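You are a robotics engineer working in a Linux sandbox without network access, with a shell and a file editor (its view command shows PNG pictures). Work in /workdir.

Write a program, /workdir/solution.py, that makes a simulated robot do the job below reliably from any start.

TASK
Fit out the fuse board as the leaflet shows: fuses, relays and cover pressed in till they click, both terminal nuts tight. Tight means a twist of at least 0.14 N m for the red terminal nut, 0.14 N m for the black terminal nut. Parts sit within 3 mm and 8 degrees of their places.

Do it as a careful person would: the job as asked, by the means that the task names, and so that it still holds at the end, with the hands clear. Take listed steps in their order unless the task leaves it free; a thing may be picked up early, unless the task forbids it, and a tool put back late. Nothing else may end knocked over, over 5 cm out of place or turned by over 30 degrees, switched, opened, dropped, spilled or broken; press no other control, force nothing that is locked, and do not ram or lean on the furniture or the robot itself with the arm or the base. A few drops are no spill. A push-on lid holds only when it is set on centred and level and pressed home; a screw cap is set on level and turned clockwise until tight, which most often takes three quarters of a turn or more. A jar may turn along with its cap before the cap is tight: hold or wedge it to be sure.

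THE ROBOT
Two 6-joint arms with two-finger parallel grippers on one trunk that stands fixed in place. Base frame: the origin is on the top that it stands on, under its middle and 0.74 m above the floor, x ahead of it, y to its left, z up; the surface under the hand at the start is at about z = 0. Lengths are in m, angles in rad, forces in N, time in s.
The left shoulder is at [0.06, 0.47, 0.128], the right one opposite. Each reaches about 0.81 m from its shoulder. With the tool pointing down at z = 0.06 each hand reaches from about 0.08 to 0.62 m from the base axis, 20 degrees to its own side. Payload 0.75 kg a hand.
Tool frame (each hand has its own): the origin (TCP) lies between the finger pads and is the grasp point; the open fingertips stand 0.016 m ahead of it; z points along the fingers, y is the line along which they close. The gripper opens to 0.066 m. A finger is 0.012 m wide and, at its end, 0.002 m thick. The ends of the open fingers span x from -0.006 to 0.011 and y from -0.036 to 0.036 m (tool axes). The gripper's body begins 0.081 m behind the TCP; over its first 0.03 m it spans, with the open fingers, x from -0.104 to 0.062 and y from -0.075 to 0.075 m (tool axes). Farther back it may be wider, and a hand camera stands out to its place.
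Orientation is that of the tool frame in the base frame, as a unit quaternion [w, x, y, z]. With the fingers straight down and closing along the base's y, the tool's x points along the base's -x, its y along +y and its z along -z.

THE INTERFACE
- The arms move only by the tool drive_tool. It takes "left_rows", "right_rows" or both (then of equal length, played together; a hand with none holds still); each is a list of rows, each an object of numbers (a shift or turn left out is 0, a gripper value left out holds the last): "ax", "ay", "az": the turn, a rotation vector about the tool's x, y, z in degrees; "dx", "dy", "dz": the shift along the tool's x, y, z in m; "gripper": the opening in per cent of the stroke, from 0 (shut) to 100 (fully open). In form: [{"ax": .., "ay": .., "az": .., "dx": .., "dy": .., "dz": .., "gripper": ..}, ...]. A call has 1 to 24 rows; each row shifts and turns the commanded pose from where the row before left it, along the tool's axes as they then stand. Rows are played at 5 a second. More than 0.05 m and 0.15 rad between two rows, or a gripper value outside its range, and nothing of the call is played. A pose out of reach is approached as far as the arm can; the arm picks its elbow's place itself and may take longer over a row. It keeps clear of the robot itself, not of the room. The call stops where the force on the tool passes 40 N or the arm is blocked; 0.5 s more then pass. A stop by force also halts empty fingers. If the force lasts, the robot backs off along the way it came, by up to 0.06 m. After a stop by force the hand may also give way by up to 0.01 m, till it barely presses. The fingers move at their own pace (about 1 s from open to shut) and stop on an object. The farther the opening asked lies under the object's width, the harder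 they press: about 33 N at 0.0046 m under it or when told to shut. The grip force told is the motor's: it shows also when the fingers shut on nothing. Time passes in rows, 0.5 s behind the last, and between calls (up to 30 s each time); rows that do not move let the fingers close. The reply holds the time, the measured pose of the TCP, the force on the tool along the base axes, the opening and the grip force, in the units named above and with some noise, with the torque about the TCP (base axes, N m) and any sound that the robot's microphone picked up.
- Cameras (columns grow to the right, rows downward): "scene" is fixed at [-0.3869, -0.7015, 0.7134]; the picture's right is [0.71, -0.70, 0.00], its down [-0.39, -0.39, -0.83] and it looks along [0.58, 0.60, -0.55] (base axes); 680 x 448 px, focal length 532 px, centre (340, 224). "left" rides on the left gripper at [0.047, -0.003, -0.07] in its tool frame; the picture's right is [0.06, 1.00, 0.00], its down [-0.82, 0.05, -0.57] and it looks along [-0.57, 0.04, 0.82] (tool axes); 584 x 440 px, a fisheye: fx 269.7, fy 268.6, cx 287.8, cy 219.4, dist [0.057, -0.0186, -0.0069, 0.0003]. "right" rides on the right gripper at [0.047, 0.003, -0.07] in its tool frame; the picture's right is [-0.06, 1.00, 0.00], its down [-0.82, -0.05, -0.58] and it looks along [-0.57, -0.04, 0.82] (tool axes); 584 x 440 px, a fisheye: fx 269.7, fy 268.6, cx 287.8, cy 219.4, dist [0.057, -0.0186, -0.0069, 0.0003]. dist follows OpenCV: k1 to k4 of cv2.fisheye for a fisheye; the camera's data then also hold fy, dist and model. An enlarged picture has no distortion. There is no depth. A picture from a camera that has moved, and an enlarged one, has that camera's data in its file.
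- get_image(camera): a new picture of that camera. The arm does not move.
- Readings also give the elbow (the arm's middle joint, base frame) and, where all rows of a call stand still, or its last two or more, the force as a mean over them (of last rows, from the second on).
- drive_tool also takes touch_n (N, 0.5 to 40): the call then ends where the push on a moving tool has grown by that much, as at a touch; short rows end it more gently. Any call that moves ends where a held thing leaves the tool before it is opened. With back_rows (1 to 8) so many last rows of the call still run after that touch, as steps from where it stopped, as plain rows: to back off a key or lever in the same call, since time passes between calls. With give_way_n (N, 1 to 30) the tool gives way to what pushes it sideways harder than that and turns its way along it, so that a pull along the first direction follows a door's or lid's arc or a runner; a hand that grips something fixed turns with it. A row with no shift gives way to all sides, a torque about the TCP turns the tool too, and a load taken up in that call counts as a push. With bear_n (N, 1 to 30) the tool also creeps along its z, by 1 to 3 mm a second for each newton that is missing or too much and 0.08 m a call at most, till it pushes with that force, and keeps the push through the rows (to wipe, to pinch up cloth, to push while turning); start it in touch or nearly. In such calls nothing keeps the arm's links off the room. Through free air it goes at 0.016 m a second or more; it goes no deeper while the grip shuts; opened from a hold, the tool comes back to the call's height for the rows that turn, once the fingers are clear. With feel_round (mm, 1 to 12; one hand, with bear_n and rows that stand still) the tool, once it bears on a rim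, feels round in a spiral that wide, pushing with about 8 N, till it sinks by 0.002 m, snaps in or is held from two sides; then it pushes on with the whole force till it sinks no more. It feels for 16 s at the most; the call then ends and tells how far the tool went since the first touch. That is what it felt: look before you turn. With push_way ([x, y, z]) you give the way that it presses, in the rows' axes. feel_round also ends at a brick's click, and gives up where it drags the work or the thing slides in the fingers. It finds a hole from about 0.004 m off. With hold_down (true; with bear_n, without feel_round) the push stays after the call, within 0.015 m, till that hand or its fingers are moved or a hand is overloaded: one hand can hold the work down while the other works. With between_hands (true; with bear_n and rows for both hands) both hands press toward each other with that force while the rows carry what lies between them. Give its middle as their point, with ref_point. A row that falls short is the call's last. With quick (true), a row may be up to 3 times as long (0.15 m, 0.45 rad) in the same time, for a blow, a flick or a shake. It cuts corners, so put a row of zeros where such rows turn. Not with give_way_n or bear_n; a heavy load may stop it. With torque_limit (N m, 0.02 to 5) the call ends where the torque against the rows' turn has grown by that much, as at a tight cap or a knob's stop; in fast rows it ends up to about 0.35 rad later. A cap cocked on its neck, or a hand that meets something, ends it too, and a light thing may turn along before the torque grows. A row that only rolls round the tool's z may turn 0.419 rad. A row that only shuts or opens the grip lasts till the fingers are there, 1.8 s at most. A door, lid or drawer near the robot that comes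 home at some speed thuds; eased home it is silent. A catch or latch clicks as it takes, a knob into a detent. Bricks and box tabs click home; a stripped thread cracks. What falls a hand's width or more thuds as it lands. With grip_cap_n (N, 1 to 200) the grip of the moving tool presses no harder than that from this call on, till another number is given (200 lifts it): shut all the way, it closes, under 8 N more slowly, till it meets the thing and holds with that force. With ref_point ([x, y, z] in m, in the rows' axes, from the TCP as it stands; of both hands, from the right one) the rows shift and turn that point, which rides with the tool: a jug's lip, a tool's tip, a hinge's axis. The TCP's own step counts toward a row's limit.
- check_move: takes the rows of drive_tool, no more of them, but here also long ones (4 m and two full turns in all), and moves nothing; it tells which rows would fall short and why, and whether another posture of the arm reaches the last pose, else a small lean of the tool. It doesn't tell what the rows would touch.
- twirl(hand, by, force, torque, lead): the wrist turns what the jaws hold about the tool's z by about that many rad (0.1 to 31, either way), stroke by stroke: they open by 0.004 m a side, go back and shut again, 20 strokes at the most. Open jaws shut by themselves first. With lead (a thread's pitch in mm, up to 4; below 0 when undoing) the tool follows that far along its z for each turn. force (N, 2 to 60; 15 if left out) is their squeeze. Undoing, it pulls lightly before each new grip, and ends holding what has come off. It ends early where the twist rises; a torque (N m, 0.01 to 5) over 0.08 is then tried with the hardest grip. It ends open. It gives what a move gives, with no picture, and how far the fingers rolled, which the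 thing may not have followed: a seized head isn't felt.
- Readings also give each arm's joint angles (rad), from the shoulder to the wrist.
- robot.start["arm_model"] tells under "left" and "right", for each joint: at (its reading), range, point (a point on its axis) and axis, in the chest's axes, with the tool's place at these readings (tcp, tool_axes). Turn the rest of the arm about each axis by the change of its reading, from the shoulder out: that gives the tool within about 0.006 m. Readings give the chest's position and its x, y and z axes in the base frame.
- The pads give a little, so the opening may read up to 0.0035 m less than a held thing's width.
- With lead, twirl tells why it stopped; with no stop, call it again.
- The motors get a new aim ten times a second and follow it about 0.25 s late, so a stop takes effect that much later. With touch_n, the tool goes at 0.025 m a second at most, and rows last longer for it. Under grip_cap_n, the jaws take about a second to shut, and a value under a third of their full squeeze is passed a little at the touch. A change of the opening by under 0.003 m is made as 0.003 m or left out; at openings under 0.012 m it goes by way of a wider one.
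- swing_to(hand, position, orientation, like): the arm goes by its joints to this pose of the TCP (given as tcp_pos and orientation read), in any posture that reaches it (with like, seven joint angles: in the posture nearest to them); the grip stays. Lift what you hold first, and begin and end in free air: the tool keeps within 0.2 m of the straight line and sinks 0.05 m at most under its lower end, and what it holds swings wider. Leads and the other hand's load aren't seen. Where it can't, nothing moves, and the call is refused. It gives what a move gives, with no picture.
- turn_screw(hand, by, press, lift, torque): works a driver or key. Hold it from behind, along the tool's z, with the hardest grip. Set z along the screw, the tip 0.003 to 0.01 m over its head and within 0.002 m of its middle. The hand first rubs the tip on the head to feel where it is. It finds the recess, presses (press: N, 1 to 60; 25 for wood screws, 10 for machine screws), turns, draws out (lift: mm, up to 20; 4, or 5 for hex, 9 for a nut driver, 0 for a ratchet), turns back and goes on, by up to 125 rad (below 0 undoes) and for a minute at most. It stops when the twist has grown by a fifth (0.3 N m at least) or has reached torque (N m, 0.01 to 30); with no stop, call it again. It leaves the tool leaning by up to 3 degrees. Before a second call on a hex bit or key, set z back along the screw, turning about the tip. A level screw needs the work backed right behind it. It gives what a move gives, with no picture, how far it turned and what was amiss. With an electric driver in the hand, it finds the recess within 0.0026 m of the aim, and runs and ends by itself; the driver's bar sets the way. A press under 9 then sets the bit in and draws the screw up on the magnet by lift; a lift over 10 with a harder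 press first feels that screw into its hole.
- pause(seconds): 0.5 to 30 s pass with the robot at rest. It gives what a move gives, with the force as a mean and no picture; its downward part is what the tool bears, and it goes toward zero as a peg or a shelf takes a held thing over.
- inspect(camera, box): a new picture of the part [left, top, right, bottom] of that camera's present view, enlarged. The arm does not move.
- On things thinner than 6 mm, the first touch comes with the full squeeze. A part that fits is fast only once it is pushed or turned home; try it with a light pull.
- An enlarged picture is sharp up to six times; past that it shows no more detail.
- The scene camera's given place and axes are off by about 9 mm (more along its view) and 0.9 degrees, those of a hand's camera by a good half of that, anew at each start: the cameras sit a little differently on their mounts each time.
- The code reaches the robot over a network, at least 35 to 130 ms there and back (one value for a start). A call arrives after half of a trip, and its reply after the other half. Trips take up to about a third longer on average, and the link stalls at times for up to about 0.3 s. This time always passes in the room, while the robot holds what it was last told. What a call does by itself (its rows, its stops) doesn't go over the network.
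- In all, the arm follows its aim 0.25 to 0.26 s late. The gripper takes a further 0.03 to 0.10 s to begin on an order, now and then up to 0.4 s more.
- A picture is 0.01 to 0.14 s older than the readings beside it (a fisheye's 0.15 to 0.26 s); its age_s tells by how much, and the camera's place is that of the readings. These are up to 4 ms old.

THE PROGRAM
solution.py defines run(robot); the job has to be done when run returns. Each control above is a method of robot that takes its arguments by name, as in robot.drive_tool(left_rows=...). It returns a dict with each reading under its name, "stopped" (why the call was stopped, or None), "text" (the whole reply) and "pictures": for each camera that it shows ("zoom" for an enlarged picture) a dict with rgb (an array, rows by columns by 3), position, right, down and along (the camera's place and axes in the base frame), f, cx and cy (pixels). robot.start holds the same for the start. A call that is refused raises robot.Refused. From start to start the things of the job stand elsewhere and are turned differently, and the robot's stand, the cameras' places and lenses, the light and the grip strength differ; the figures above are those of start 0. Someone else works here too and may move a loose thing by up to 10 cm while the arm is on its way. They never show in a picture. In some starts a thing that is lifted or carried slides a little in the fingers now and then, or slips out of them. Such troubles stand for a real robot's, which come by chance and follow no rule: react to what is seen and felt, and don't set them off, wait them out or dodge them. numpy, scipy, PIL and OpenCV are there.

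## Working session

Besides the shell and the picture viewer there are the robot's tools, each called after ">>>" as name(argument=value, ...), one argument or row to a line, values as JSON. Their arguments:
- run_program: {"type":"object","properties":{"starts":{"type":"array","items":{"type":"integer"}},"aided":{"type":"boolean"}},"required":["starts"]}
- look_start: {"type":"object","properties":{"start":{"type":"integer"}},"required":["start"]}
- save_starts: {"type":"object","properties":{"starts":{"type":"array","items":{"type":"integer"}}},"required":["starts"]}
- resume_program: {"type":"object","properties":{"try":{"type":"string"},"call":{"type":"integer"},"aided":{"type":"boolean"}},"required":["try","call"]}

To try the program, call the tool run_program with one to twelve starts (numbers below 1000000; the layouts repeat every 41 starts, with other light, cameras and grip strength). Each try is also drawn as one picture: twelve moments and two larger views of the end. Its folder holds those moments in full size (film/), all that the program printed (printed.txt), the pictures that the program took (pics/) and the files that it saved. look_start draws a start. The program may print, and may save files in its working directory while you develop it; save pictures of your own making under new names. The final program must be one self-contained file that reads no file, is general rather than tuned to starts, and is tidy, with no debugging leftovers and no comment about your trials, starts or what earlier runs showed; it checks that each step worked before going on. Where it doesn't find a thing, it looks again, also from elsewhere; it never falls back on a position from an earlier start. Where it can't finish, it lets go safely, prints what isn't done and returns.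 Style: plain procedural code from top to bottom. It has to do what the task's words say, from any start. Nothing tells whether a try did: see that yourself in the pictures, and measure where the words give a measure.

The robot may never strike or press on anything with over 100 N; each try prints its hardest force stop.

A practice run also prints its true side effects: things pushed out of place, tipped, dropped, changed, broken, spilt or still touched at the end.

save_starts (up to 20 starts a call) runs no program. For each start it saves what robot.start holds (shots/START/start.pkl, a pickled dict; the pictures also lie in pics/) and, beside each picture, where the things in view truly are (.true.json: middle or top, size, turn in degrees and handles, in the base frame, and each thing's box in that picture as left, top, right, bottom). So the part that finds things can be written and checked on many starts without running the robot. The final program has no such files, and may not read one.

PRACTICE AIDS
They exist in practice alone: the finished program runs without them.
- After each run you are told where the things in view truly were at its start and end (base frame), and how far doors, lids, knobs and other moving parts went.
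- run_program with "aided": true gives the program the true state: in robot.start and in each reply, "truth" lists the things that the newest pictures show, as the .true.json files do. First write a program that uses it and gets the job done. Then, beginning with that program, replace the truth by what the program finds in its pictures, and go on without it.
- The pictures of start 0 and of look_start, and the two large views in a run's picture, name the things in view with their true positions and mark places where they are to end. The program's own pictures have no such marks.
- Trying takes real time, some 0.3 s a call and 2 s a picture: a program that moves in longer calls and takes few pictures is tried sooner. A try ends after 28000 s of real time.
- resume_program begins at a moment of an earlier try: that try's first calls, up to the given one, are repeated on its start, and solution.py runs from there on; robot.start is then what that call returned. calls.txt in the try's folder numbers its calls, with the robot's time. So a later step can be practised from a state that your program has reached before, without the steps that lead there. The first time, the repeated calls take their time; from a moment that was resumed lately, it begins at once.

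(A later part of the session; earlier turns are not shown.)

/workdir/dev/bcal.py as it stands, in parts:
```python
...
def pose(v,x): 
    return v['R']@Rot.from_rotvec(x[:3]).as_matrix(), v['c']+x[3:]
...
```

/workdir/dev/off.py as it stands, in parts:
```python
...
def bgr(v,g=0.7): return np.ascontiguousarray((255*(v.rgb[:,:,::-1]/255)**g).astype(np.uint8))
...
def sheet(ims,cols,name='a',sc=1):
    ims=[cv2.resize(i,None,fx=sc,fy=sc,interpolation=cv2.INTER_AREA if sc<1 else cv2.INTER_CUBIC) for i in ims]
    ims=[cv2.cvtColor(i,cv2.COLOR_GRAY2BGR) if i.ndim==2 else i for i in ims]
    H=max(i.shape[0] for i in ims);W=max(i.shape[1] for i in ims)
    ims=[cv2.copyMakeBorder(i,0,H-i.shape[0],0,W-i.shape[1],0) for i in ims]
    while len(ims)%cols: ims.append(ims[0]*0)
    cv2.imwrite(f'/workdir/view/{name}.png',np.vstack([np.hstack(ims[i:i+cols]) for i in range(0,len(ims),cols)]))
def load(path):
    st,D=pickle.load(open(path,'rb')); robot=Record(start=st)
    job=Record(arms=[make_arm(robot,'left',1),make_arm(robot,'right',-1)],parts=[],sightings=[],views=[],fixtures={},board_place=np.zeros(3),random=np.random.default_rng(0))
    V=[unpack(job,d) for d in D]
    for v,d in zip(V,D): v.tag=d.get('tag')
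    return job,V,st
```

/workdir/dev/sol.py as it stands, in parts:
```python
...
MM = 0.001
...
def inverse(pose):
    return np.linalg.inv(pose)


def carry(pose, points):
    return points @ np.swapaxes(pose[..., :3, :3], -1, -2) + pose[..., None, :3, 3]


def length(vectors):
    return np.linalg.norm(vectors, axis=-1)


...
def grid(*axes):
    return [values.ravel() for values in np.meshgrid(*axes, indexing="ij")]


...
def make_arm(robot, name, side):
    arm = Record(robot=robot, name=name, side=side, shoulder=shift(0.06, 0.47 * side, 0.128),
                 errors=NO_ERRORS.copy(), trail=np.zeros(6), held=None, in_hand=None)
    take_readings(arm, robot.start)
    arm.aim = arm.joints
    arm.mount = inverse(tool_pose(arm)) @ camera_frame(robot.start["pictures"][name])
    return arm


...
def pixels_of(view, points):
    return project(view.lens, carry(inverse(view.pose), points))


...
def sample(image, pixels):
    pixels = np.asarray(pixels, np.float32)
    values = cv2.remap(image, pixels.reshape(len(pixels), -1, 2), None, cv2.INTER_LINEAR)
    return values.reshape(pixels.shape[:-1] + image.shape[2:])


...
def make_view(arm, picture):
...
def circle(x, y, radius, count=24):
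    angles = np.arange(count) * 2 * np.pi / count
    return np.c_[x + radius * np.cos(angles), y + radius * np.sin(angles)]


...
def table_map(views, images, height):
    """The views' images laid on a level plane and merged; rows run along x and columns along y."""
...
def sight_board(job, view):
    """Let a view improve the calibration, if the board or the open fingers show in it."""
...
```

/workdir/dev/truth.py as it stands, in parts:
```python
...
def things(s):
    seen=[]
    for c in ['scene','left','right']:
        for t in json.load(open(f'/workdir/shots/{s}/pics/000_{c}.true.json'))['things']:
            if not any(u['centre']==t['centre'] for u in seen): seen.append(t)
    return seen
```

```bash
cd /workdir && for f in ed.py off.py rec.py x3.py t4.py t6.py truth.py build.py mont.py; do echo "#### $f"; cat dev/$f; done; ls runs view
```

```text
#### ed.py
def sub(f,a,b,n=1):
    f='/workdir/src/'+f; s=open(f).read(); assert s.count(a)==n,(f,a,s.count(a)); open(f,'w').write(s.replace(a,b))
def func(f,name,new):
    """replace top-level def name (up to the next top-level statement)"""
    import re
    f='/workdir/src/'+f; s=open(f).read(); m=re.search(r'^def %s\(.*?(?=^\S|\Z)'%name,s,re.S|re.M); assert m,(f,name)
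    tail='\n\n\n' if m.end()<len(s) else '\n'
    open(f,'w').write(s[:m.start()]+(new.strip('\n')+tail if new.strip() else '')+s[m.end():])
def app(f,t): open('/workdir/src/'+f,'a').write(t)
#### off.py
import os; os.environ['OMP_NUM_THREADS']='1'; os.environ['OPENBLAS_NUM_THREADS']='1'
import sys; sys.path.insert(0,'/workdir/dev')
import pickle,time,glob
import sol
from sol import *
np.set_printoptions(precision=2,suppress=True,linewidth=200)
def unpack(job,d):
    arm=job.arms[d['arm']=='right']; rgb=d['rgb'].astype(np.float32)
    v=Record(arm=arm,joints=d['joints'],width=d['width'],lens=d['lens'],rgb=rgb,grey=blur(np.log(rgb.mean(2)+12),0.7)); place_view(v); return v
def bgr(v,g=0.7): return np.ascontiguousarray((255*(v.rgb[:,:,::-1]/255)**g).astype(np.uint8))
def dots(im,px,col=(0,255,0),r=0.7,sc=1,o=(0,0)):
    for u in px:
        if np.isfinite(u).all() and abs(u).max()<3000: cv2.circle(im,tuple(int(c) for c in ((u-o+.5)*sc-.5)*16),int(r*16),col,-1,16,4)
    return im
def sheet(ims,cols,name='a',sc=1):
    ims=[cv2.resize(i,None,fx=sc,fy=sc,interpolation=cv2.INTER_AREA if sc<1 else cv2.INTER_CUBIC) for i in ims]
    ims=[cv2.cvtColor(i,cv2.COLOR_GRAY2BGR) if i.ndim==2 else i for i in ims]
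    H=max(i.shape[0] for i in ims);W=max(i.shape[1] for i in ims)
    ims=[cv2.copyMakeBorder(i,0,H-i.shape[0],0,W-i.shape[1],0) for i in ims]
    while len(ims)%cols: ims.append(ims[0]*0)
    cv2.imwrite(f'/workdir/view/{name}.png',np.vstack([np.hstack(ims[i:i+cols]) for i in range(0,len(ims),cols)]))
def load(path):
    st,D=pickle.load(open(path,'rb')); robot=Record(start=st)
    job=Record(arms=[make_arm(robot,'left',1),make_arm(robot,'right',-1)],parts=[],sightings=[],views=[],fixtures={},board_place=np.zeros(3),random=np.random.default_rng(0))
    V=[unpack(job,d) for d in D]
    for v,d in zip(V,D): v.tag=d.get('tag')
    return job,V,st
#### rec.py
import pickle as _pk, time as _tm
class Rec:
    """dev: logs every call and reply"""
    def __init__(s,robot): s._r=robot; s.start=robot.start; s.log=[]; s.Refused=robot.Refused; s.t=0
    def __getattr__(s,n):
        f=getattr(s._r,n)
        def g(**kw):
            r=f(**kw); s.log.append((n,kw,r)); s.t=r.get('t',s.t); return r
        return g
np.set_printoptions(precision=2,suppress=True,linewidth=200)
def pack(v): return dict(arm=v.arm.name,joints=v.joints,width=v.width,lens=v.lens,rgb=v.rgb.astype(np.uint8))
#### x3.py
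import os,sys; sys.path.insert(0,'/workdir/dev')
def run(robot):
    from truth import things
    robot=Rec(robot); S=int(os.getcwd().split('start')[-1]); TH=things(S)
    job=Record(arms=[make_arm(robot,'left',1),make_arm(robot,'right',-1)],parts=[],sightings=[],views=[],random=np.random.default_rng(0),
        fixtures={'leaflet':(on_table(0.47,0,-90*DEG)@LEAFLET_SHEET,[LEAFLET_SOLID*[2.5,1,1]]),'low':(np.eye(4),[box(300,0,400,700,0,55)])})
    out=[]
    def keep(v,tag):
        if v is None: print('none',tag)
        else: out.append(dict(pack(v),tag=tag))
        return v
    try:
      for arm in job.arms:
        s=arm.side
        for x,y,d,sl in ((0.3,-0.02,0.36,[5,15]),(0.12,0.1,0.33,[10,20]),(0.44,0.1,0.34,[10,20,30]),(0.45,0.38,0.36,[10,20,30]),(0.22,0.33,0.34,[10,20])):
            keep(glance(job,arm,np.array([x,y*s,0]),d,sl,room=0.035),'survey')
        vs=[]
        for k in range(3): vs.append(keep(glance(job,arm,job.board[:3,3]+[0,0,0.03],0.21,[10,25,40],[v for v in vs if v]),'board'))
        L=[t for t in TH if t['name']=='leaflet']
        if L: job.fixtures['leaflet']=(on_table(*L[0]['centre'][:2],L[0]['yaw']*DEG)@LEAFLET_SHEET,[LEAFLET_SOLID])
        for t in sorted(TH,key=lambda t:t['centre'][1]*s):
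            c=np.array(t['centre'])
            if t['name']=='leaflet' or (c[1]>-0.03)!=(s>0): continue
            odd='fuse' in t['name'] and (t['tilt']!=90 or c[2]>0.006); vs=[]
            for k in range(2 if odd else 1):
                vs.append(keep(glance(job,arm,c,0.24 if 'cover' in t['name'] else 0.165,[10,25,40],[v for v in vs if v],0.008),t))
        if S in (0,2) :
            glance(job,arm,np.array([0.4,0.4*s,0]),0.17,[0,10],room=0.008)
            for w in (0.044,0.022,0,0.066):
                set_fingers(arm,w); drive(arm,[arm.aim]); keep(look(arm),'fingers')
    finally:
      _pk.dump((dict(robot.start),out),open('views.pkl','wb'))
    print(job.board_place*[1000,1000,57.3],len(job.sightings))
#### t4.py
from off import *
ims=[]
for S in sys.argv[1:]:
    job,V,st=load(glob.glob(f'/workdir/runs/01[45]_start{S}/views.pkl')[-1]); out=''
    for k,v in enumerate(V):
        place_view(v); f=sight_board(job,v)
        if f is None: out+=' -'; continue
        d=to_twist(inverse(job.board)@v.pose@job.sightings[-1].seen); out+=' %d:%.2f/%.1f'%(k,f.share,length(d[3:])*1000)
        if k in (0,1,2,5) and S==sys.argv[1]: ims.append(dots((bgr(v)*(0.6+0.4*v.free[...,None])).astype(np.uint8),visible_edges(BOARD,job.board,v,v.free).pixels))
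    print(S,job.board_place*[1000,1000,57.3],out)
    for a in job.arms: print('  ',sum(not s.of_board for s in job.sightings if s.arm is a),a.errors[OFFSETS]/DEG,a.errors[SAG]*1000,a.errors[MOUNT]*np.repeat([57.3,1000],3),a.errors[FOOT]*np.repeat([57.3,1000],3))
    for v in V: place_view(v)
    print("   m",[np.round(length(misfits(a,[s for s in job.sightings if s.arm is a],np.r_[job.board_place,a.errors])),0).astype(int) for a in job.arms])
    pickle.dump((job,V),open(f'/tmp/cal{S}.pkl','wb'))
sheet(ims,3)
#### t6.py
from off import *
ims=[]
for S in (2,5,12,14,29):
    job,V=pickle.load(open(f'/tmp/cal{S}.pkl','rb'))
    for v in V:
        if not isinstance(v.tag,dict) or 'cover' in v.tag['name']: continue
        t=v.tag; odd='fuse' in t['name'] and (t['tilt']!=90 or t['centre'][2]>0.006)
        if not(odd or S in (2,12) or ('fuse' not in t['name'] and S==14)): continue
        u=pixels_of(v,np.array([t['centre']]))[0]; im=cv2.getRectSubPix(bgr(v,.8),(96,96),tuple(map(float,u)))
        im=cv2.resize(im,None,fx=2,fy=2,interpolation=cv2.INTER_CUBIC); cv2.circle(im,(96,96),2,(255,0,255),-1); cv2.putText(im,f"{S} t{t['tilt']} z{t['centre'][2]*1000:.0f}",(2,12),0,.45,(0,0,0),1); ims.append(im)
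sheet(ims,9)
#### truth.py
import json
def things(s):
    seen=[]
    for c in ['scene','left','right']:
        for t in json.load(open(f'/workdir/shots/{s}/pics/000_{c}.true.json'))['things']:
            if not any(u['centre']==t['centre'] for u in seen): seen.append(t)
    return seen
#### build.py
import glob,sys,os
# build.py [tail.py]: solution.py = src/p*.py (+ a dev tail); also dev/sol.py without the tail
src=''.join(open(f).read() for f in sorted(glob.glob('/workdir/src/p*.py')))
open('/workdir/dev/sol.py','w').write(src)
if len(sys.argv)>1 and sys.argv[1]=='lib': sys.exit()
tail=''.join('\n\n'+open('/workdir/dev/'+f).read() for f in sys.argv[1:])
open('/workdir/solution.py','w').write(src+tail); print(len((src+tail).splitlines()),'lines')
#### mont.py
import sys, cv2, numpy as np
# mont.py out cols scale files...
out,cols,sc=sys.argv[1],int(sys.argv[2]),float(sys.argv[3])
ims=[]
for f in sys.argv[4:]:
    rot=f.endswith('@r'); f=f.replace('@r','')
    im=cv2.imread(f)
    if rot: im=im[::-1,::-1].copy()
    im=cv2.resize(im,None,fx=sc,fy=sc,interpolation=cv2.INTER_CUBIC if sc>1 else cv2.INTER_AREA)
    cv2.putText(im,f.split('/')[-1][:-4],(3,14),0,0.5,(0,255,255),1)
    ims.append(im)
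H=max(i.shape[0] for i in ims);W=max(i.shape[1] for i in ims)
ims=[cv2.copyMakeBorder(i,0,H-i.shape[0],0,W-i.shape[1],cv2.BORDER_CONSTANT) for i in ims]
while len(ims)%cols: ims.append(np.zeros_like(ims[0]))
cv2.imwrite(out,np.vstack([np.hstack(ims[i:i+cols]) for i in range(0,len(ims),cols)]))
runs:
002_start1
004_start0
005_start0
006_start0
007_start0
007_start3
008_start0
008_start3
009_start0
010_start0
011_start0
012_start0
013_start0
014_start0
014_start12
014_start14
014_start2
014_start29
014_start5

view:
a.png
s1.png
```

View /workdir/start0/pics/000_scene.png

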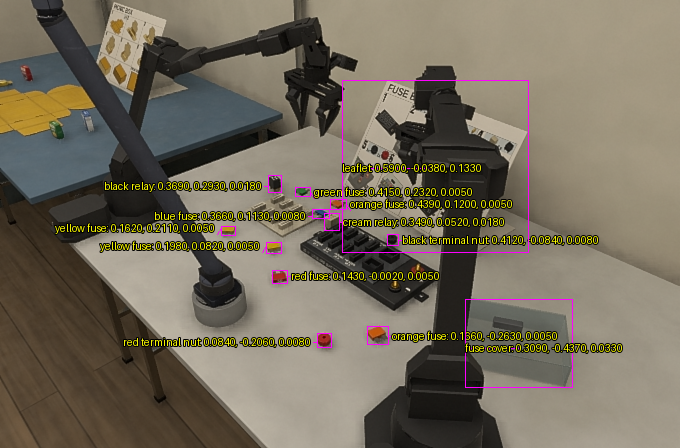

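View /workdir/view/a.png

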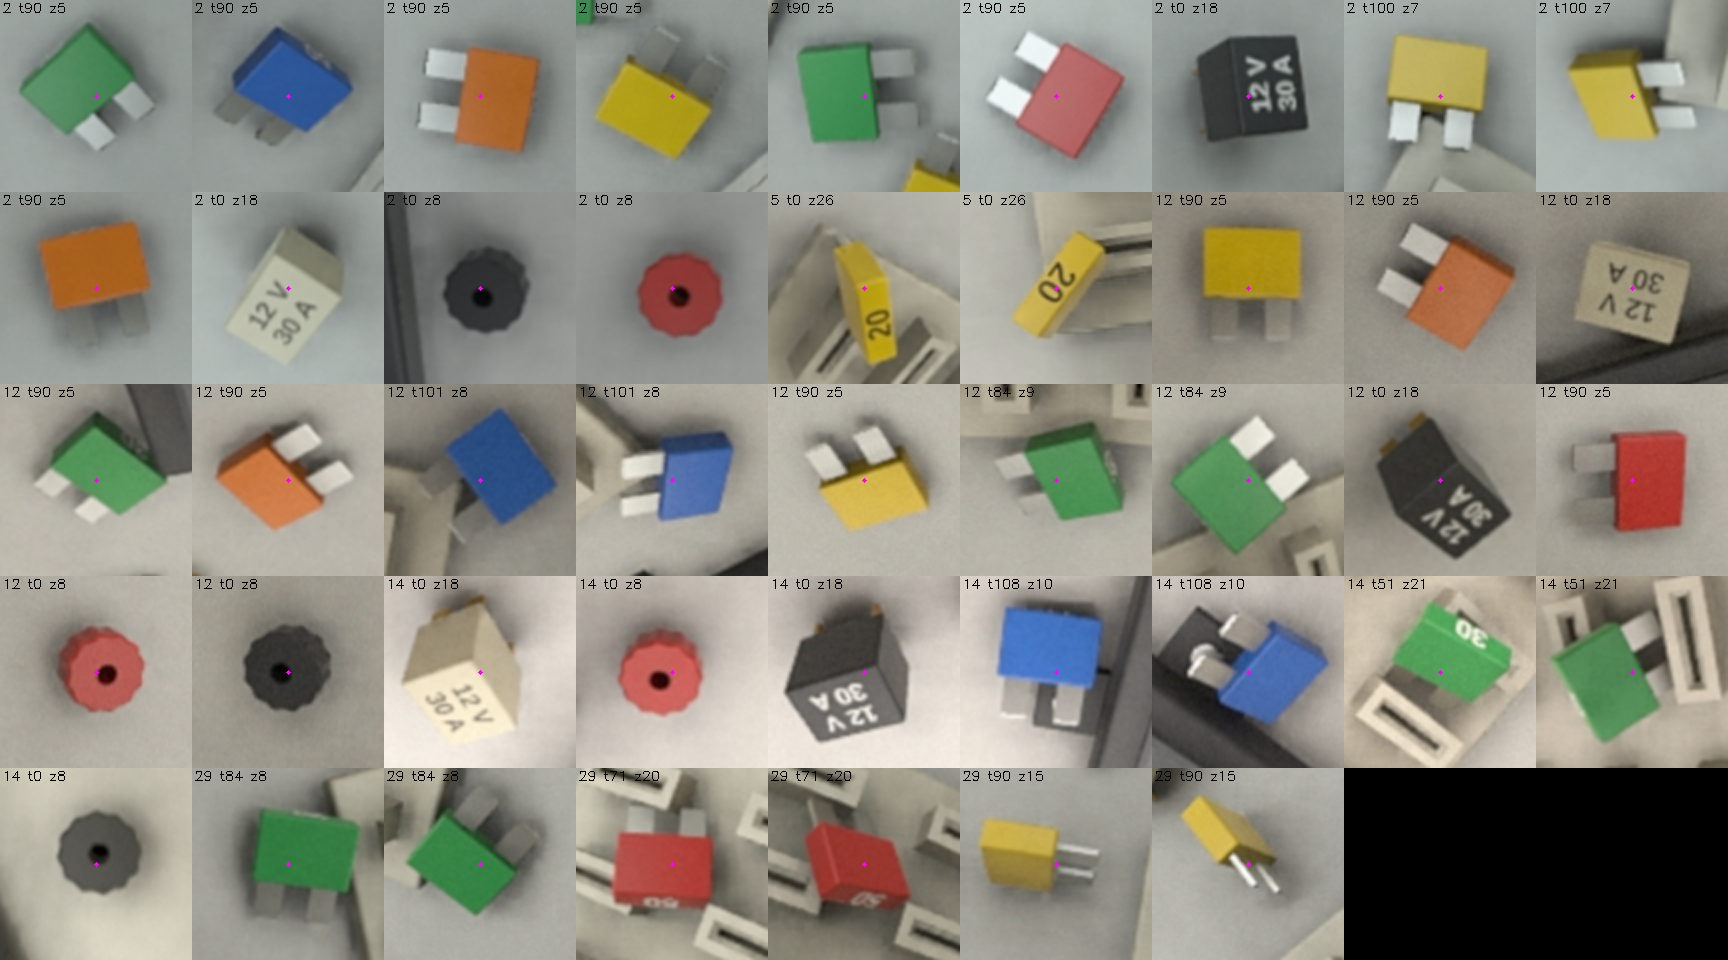

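```bash
cd /workdir && python3 -c "
import sys; sys.path.insert(0,'dev')
from truth import things
for t in things(2): print({k:v for k,v in t.items() if k!='box'})
"; ls runs/014_start2 runs/014_start2/film; cat runs/014_start0/printed.txt | tail -20
```

```text
{'name': 'blue fuse', 'centre': [0.428, 0.028, 0.005], 'size': [0.009, 0.029, 0.034], 'yaw': -107.0, 'tilt': 90, 'foot_top_z': [0.0, 0.009]}
{'name': 'red fuse', 'centre': [0.081, 0.185, 0.005], 'size': [0.009, 0.029, 0.034], 'yaw': -2.0, 'tilt': 90, 'foot_top_z': [0.0, 0.009]}
{'name': 'orange fuse', 'centre': [0.176, 0.08, 0.005], 'size': [0.009, 0.029, 0.034], 'yaw': 170.0, 'tilt': 90, 'foot_top_z': [0.0, 0.009]}
{'name': 'green fuse', 'centre': [0.394, 0.171, 0.005], 'size': [0.009, 0.029, 0.034], 'yaw': 35.0, 'tilt': 90, 'foot_top_z': [0.0, 0.009]}
{'name': 'yellow fuse', 'centre': [0.24, 0.312, 0.007], 'size': [0.009, 0.029, 0.034], 'yaw': -69.0, 'tilt': 100, 'foot_top_z': [0.0, 0.015]}
{'name': 'green fuse', 'centre': [0.125, -0.007, 0.005], 'size': [0.009, 0.029, 0.034], 'yaw': -37.0, 'tilt': 90, 'foot_top_z': [0.0, 0.009]}
{'name': 'yellow fuse', 'centre': [0.435, 0.158, 0.005], 'size': [0.009, 0.029, 0.034], 'yaw': 99.0, 'tilt': 90, 'foot_top_z': [0.0, 0.009]}
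{'name': 'orange fuse', 'centre': [0.493, 0.338, 0.005], 'size': [0.009, 0.029, 0.034], 'yaw': 21.0, 'tilt': 90, 'foot_top_z': [0.0, 0.009]}
{'name': 'black relay', 'centre': [0.18, 0.254, 0.018], 'size': [0.028, 0.022, 0.036], 'yaw': 135.0, 'tilt': 0, 'foot_top_z': [0.0, 0.036]}
{'name': 'cream relay', 'centre': [0.332, 0.374, 0.018], 'size': [0.028, 0.022, 0.036], 'yaw': 4.0, 'tilt': 0, 'foot_top_z': [0.0, 0.036]}
{'name': 'red terminal nut', 'centre': [0.154, -0.154, 0.008], 'size': [0.024, 0.024, 0.016], 'yaw': 97.0, 'tilt': 0, 'foot_top_z': [0.0, 0.016]}
{'name': 'black terminal nut', 'centre': [0.212, -0.12, 0.008], 'size': [0.024, 0.024, 0.016], 'yaw': 136.0, 'tilt': 0, 'foot_top_z': [0.0, 0.016]}
{'name': 'fuse cover', 'centre': [0.385, -0.37, 0.033], 'size': [0.207, 0.127, 0.065], 'yaw': -24.0, 'tilt': 0, 'foot_top_z': [0.0, 0.065]}
{'name': 'leaflet', 'centre': [0.567, 0.01, 0.133], 'size': [0.42, 0.193, 0.265], 'yaw': -91.0, 'tilt': 0, 'foot_top_z': [0.0, 0.265]}
runs/014_start2:
calls.txt
film
film.png
pics
printed.txt
solution.py
views.pkl

runs/014_start2/film:
00_0s.png
01_13s.png
02_28s.png
03_33s.png
04_44s.png
05_59s.png
06_70s.png
07_81s.png
08_95s.png
09_101s.png
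10_113s.png
11_120s.png
Traceback (most recent call last):
  File "solution.py", line 785, in run
    vs.append(keep(glance(job,arm,c,0.24 if 'cover' in t['name'] else 0.165,[10,25,40],[v for v in vs if v],0.008),t))
                   ~~~~~~^^^^^^^^^^^^^^^^^^^^^^^^^^^^^^^^^^^^^^^^^^^^^^^^^^^^^^^^^^^^^^^^^^^^^^^^^^^^^^^^^^^^^^^^^
  File "solution.py", line 739, in glance
    travel(job, arm, joints[some[free.argmax()]])
    ~~~~~~^^^^^^^^^^^^^^^^^^^^^^^^^^^^^^^^^^^^^^^
  File "solution.py", line 600, in travel
    raise Setback(f"the {arm.name} arm finds no free way")
<run_path>.Setback: the left arm finds no free way
```

```bash
cd /workdir && ls /tmp/cal*.pkl; python3 dev/build.py lib; cat > dev/t7.py <<'E'
from off import *
ims=[]
for S in (2,12,14):
    job,V=pickle.load(open(f'/tmp/cal{S}.pkl','rb'))
    for v in [v for v in V if v.tag=='board'][:3]:
        x,y=np.meshgrid(np.arange(-20,145,0.3),np.arange(75,-75,-0.3))
        P=carry(job.board,np.stack([x,y,0*x+41.4],-1)*MM)
        ims.append(sample(bgr(v,.5),pixels_of(v,P)))
sheet(ims[:6],3)
E
cd dev && python3 t7.py; ls ../runs/*/ -d; ls ../runs/002_start1/pics ../runs/004_start0/pics | head -40
```

```text
/tmp/cal12.pkl
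/tmp/cal14.pkl
/tmp/cal2.pkl
/tmp/cal29.pkl
/tmp/cal5.pkl
../runs/002_start1/
../runs/004_start0/
../runs/005_start0/
../runs/006_start0/
../runs/007_start0/
../runs/007_start3/
../runs/008_start0/
../runs/008_start3/
../runs/009_start0/
../runs/010_start0/
../runs/011_start0/
../runs/012_start0/
../runs/013_start0/
../runs/014_start0/
../runs/014_start12/
../runs/014_start14/
../runs/014_start2/
../runs/014_start29/
../runs/014_start5/
../runs/002_start1/pics:
000_left.json
000_left.png
000_right.json
000_right.png
000_scene.json
000_scene.png

../runs/004_start0/pics:
000_left.json
000_left.png
000_right.json
000_right.png
000_scene.json
000_scene.png
003_left.json
003_left.png
004_zoom.json
004_zoom.png
007_left.json
007_left.png
008_zoom.json
008_zoom.png
010_left.json
010_left.png
011_scene.json
011_scene.png
012_zoom.json
012_zoom.png
013_zoom.json
013_zoom.png
```

View /workdir/view/a.png

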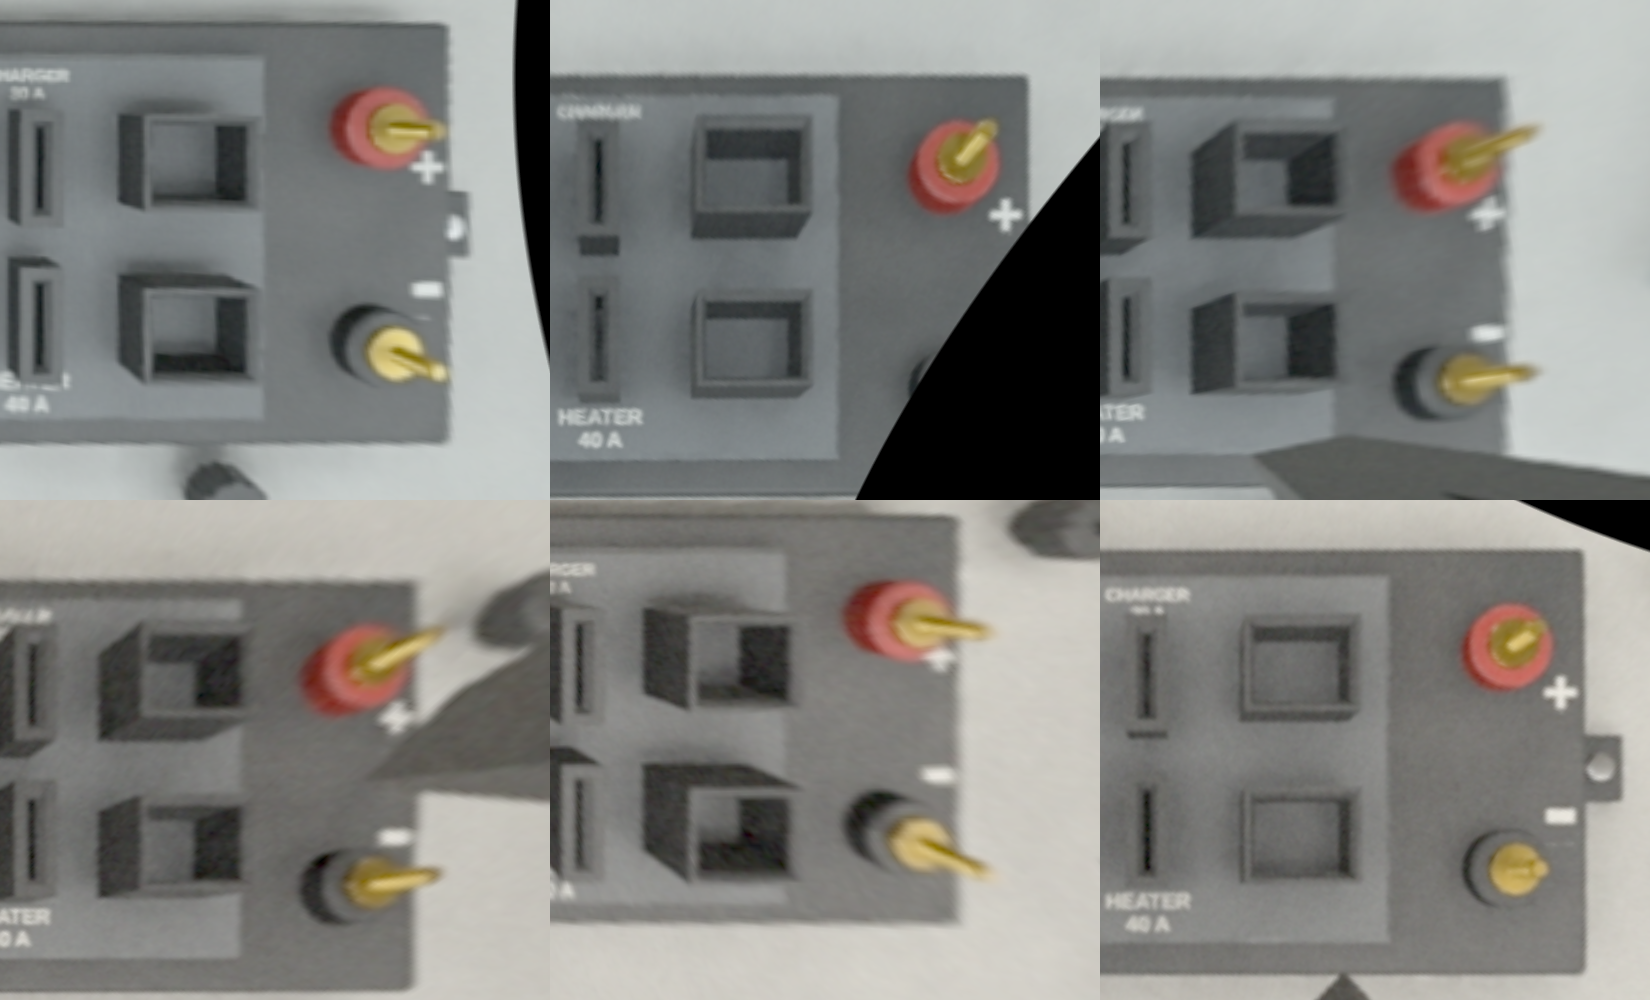

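```bash
cd /workdir && python3 dev/mont.py view/a.png 2 1.0 runs/004_start0/pics/004_zoom.png runs/004_start0/pics/008_zoom.png runs/004_start0/pics/012_zoom.png runs/004_start0/pics/013_zoom.png
```

```text
(no output)
```

View /workdir/view/a.png

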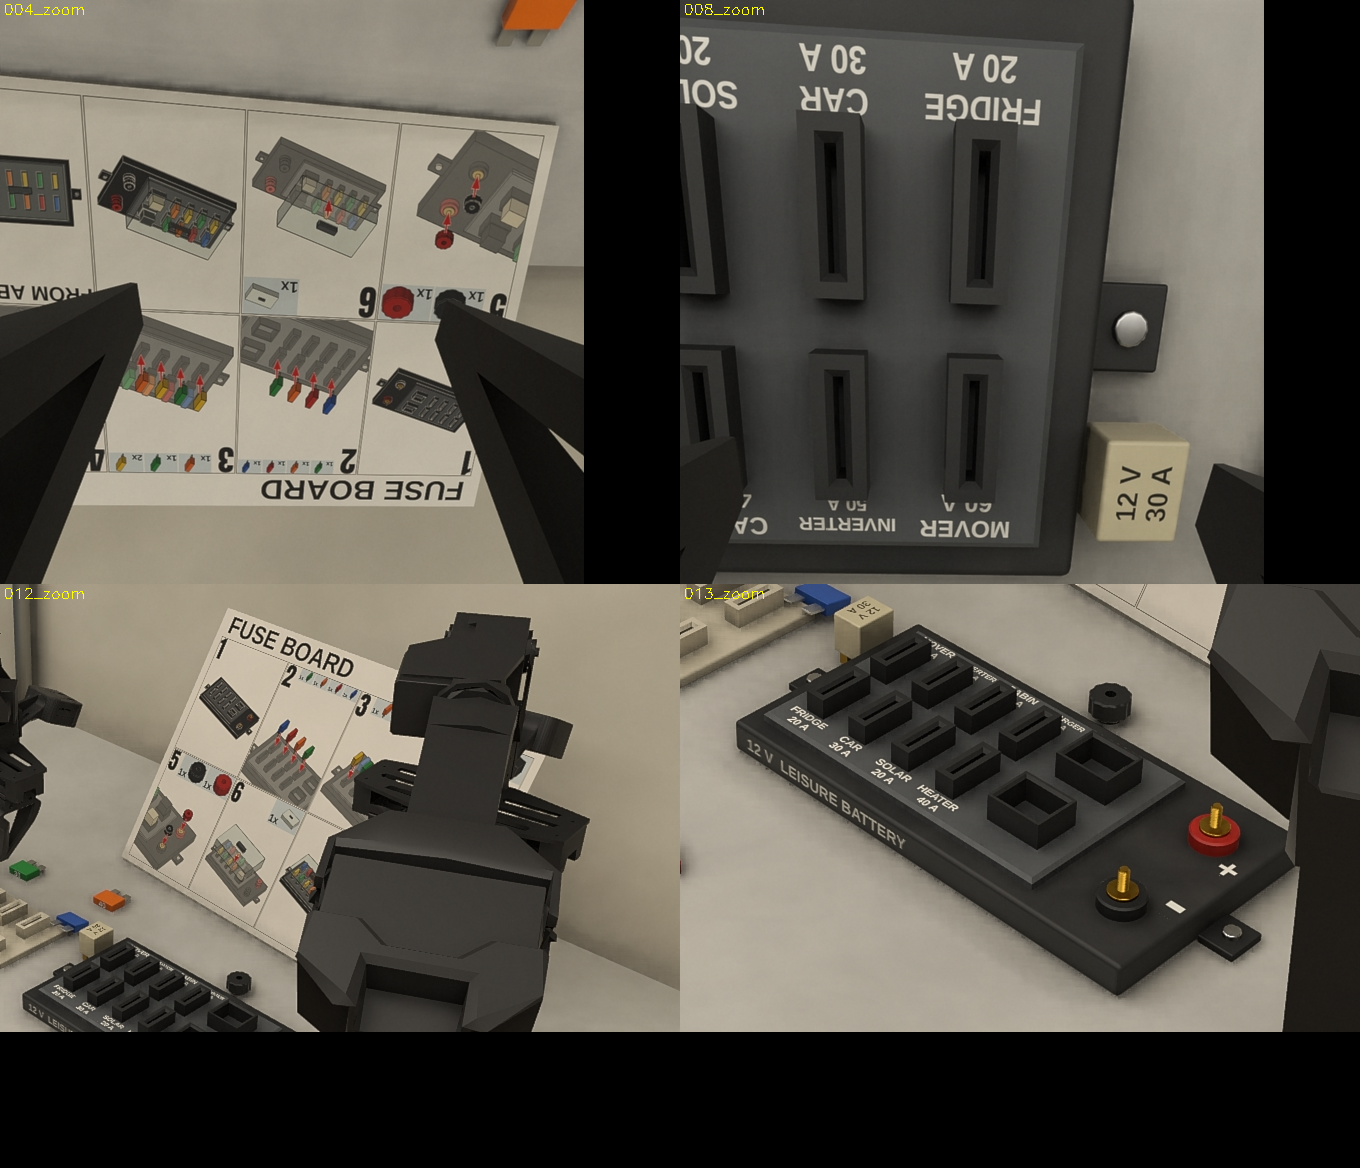

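```bash
cd /workdir && cat > dev/t7.py <<'E'
from off import *
ims=[]
for S in (2,5,12,14,29):
    job,V=pickle.load(open(f'/tmp/cal{S}.pkl','rb'))
    sv=[v for v in V if v.tag=='survey']
    ch=[table_map(sv,[(v.rgb[...,c]/np.percentile(v.rgb[...,c][v.free>0],70)).astype(np.float32) for v in sv],0.012) for c in (2,1,0)]
    im=np.clip(np.stack(ch,-1)*200,0,255).astype(np.uint8)[::-1,::-1]
    ims.append(im)
    if S==29:
        ims.append(np.clip(128+600*np.log((ch[2]+ch[1]+.1)/(2*ch[0]+.1)),0,255).astype(np.uint8)[::-1,::-1])
sheet(ims,2,sc=2)
E
cd dev && python3 t7.py
```

```text
(no output)
```

View /workdir/view/a.png

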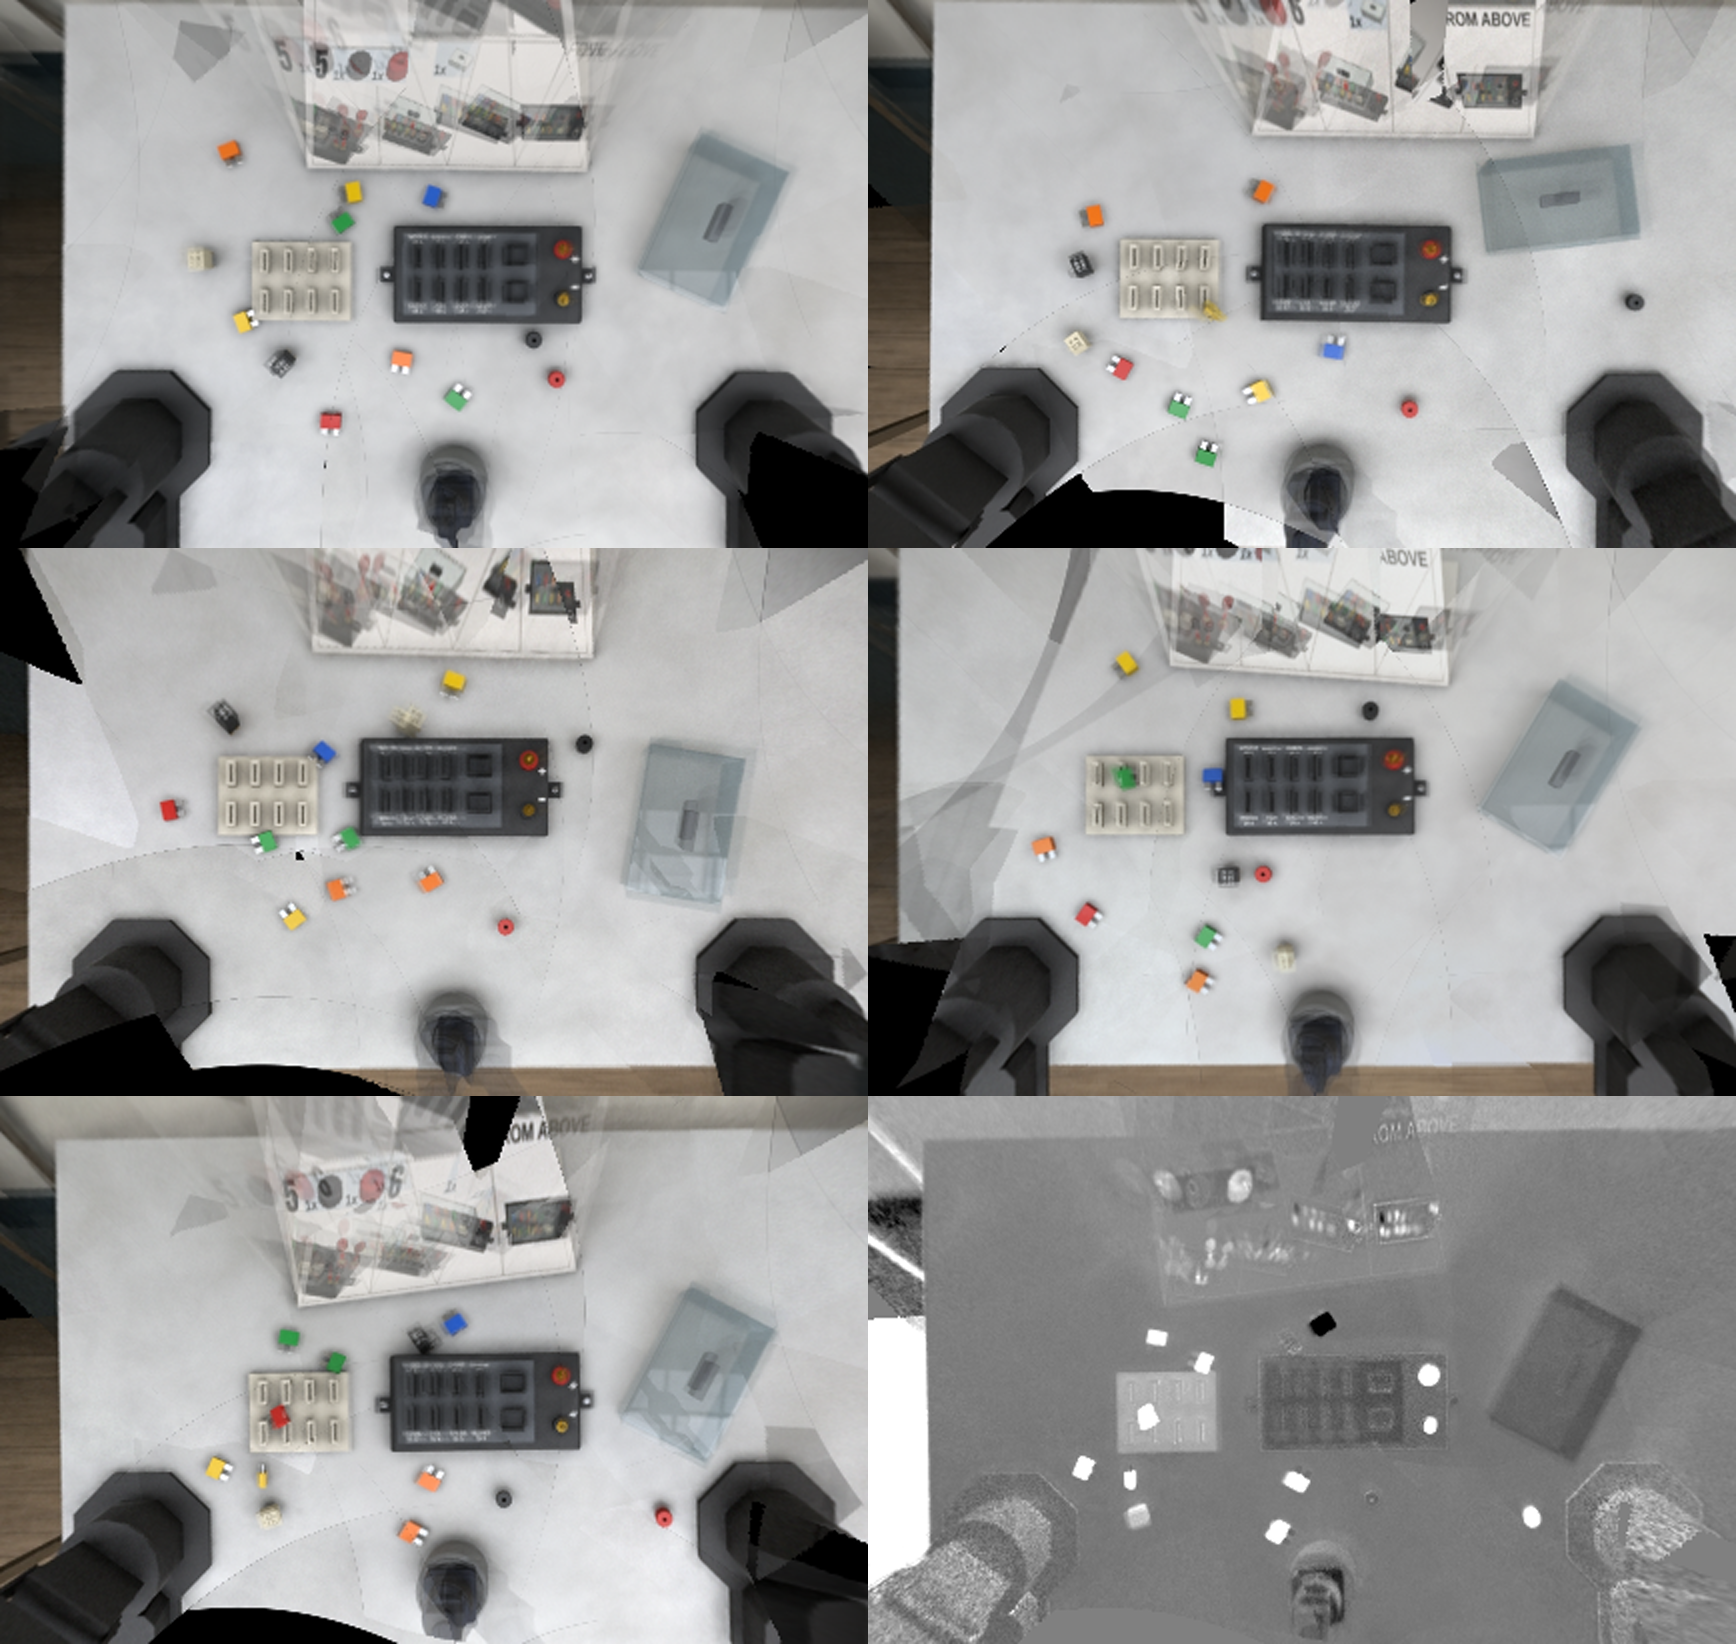

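```bash
cd /workdir && cat > dev/t7.py <<'E'
from off import *
ims=[]
for S in (14,29,5):
    job,V=pickle.load(open(f'/tmp/cal{S}.pkl','rb'))
    c=carry(job.board,np.array([[-0.279,-0.01,0.01]]))[0]
    vs=sorted(V,key=lambda v:length(v.pose[:3,3]-c)+0.3*(1-sample(v.free,pixels_of(v,c+np.stack(grid([-.05,0,.05],[-.06,0,.06],[0]),-1))).mean()))[:2]
    for v in vs:
        x,y=np.meshgrid(np.arange(-370,-190,0.33),np.arange(70,-90,-0.33))
        P=carry(job.board,np.stack([x,y,0*x+20],-1)*MM)
        im=sample(bgr(v,1),pixels_of(v,P)); cv2.putText(im,str(np.round(carry(inverse(job.board),v.pose[None,:3,3])[0]*1000)),(5,15),0,.5,(0,0,255)); ims.append(im)
sheet(ims[:6],3)
E
cd dev && python3 t7.py
```

```text
(no output)
```

View /workdir/view/a.png

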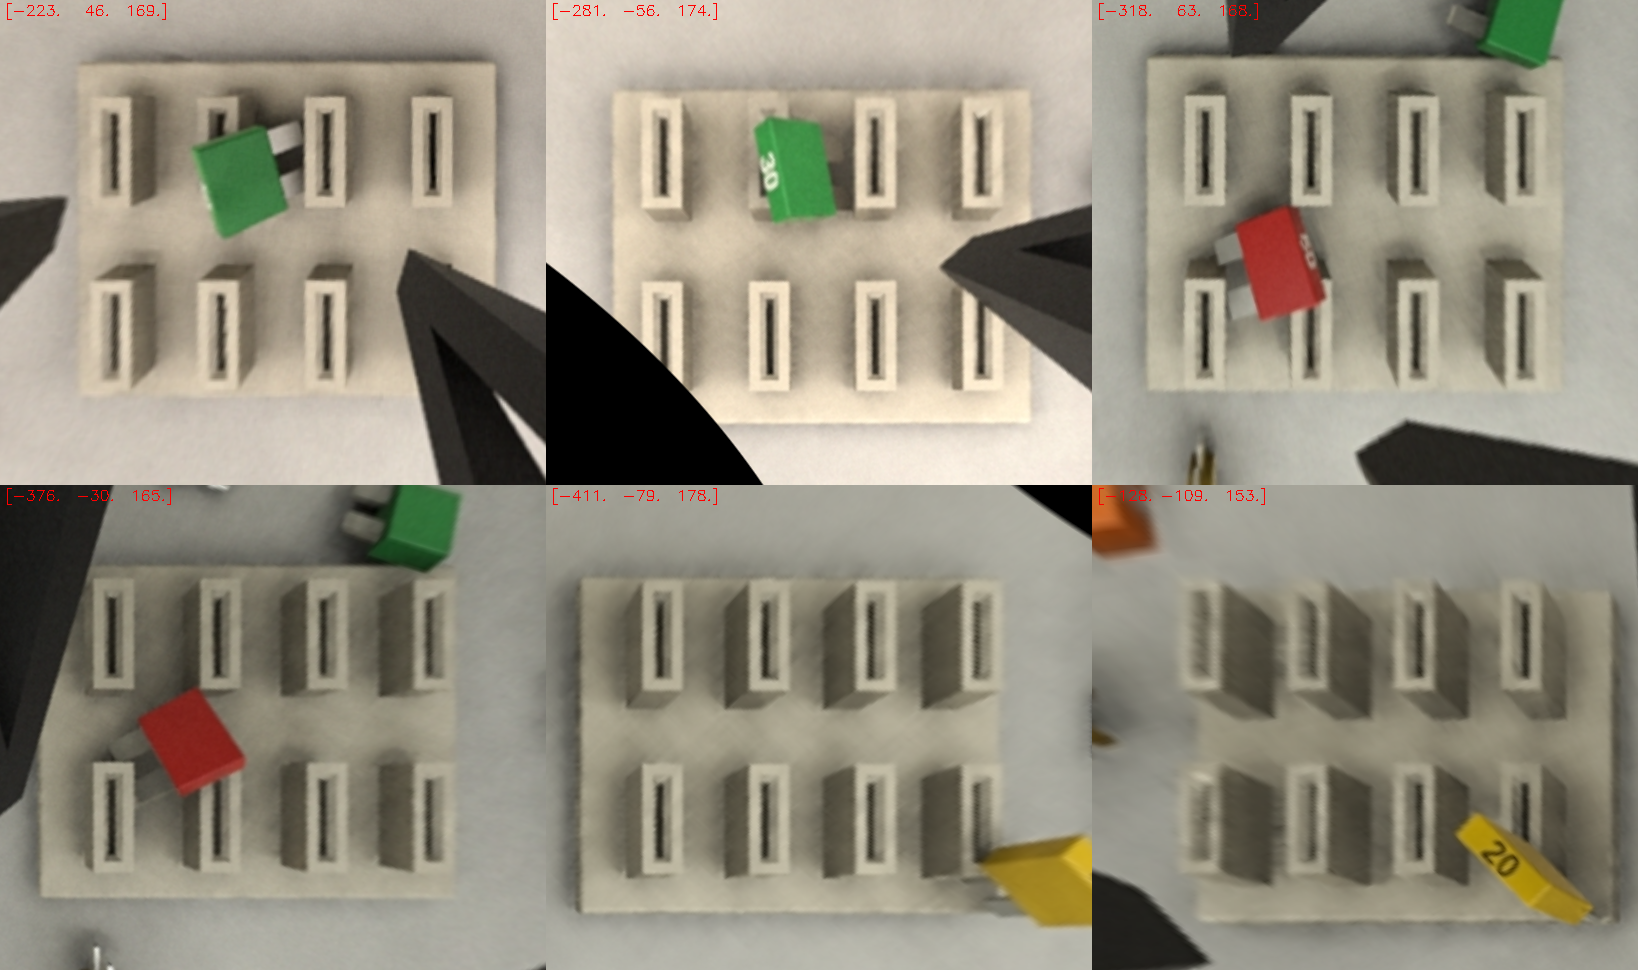

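```bash
cd /workdir && cat > dev/t7.py <<'E'
from off import *
ims=[]
for S in range(40):
    st=pickle.load(open(f'/workdir/shots/{S}/start.pkl','rb')); robot=Record(start=st)
    job=Record(arms=[make_arm(robot,'left',1),make_arm(robot,'right',-1)],parts=[],sightings=[],views=[],fixtures={},board_place=np.zeros(3),random=np.random.default_rng(0))
    v=make_view(job.arms[0],st['pictures']['left']); f=sight_board(job,v)
    x,y=np.meshgrid(np.arange(-380,-120,1.),np.arange(80,-100,-1.))
    im=sample(bgr(v,1),pixels_of(v,carry(job.board,np.stack([x,y,0*x+20],-1)*MM)))
    for a in (-332.5,-297.5,-262.5,-227.5):
        for b in (20.5,-40.5): cv2.circle(im,(int(a+380),int(80-b)),2,(0,0,255),-1)
    cv2.putText(im,f'{S} {"ok" if f else "none"}',(5,15),0,.5,(0,0,255)); ims.append(im)
sheet(ims,7)
E
cd dev && time python3 t7.py
```

```text
real	0m40.260s
user	0m43.016s
sys	0m2.237s
```

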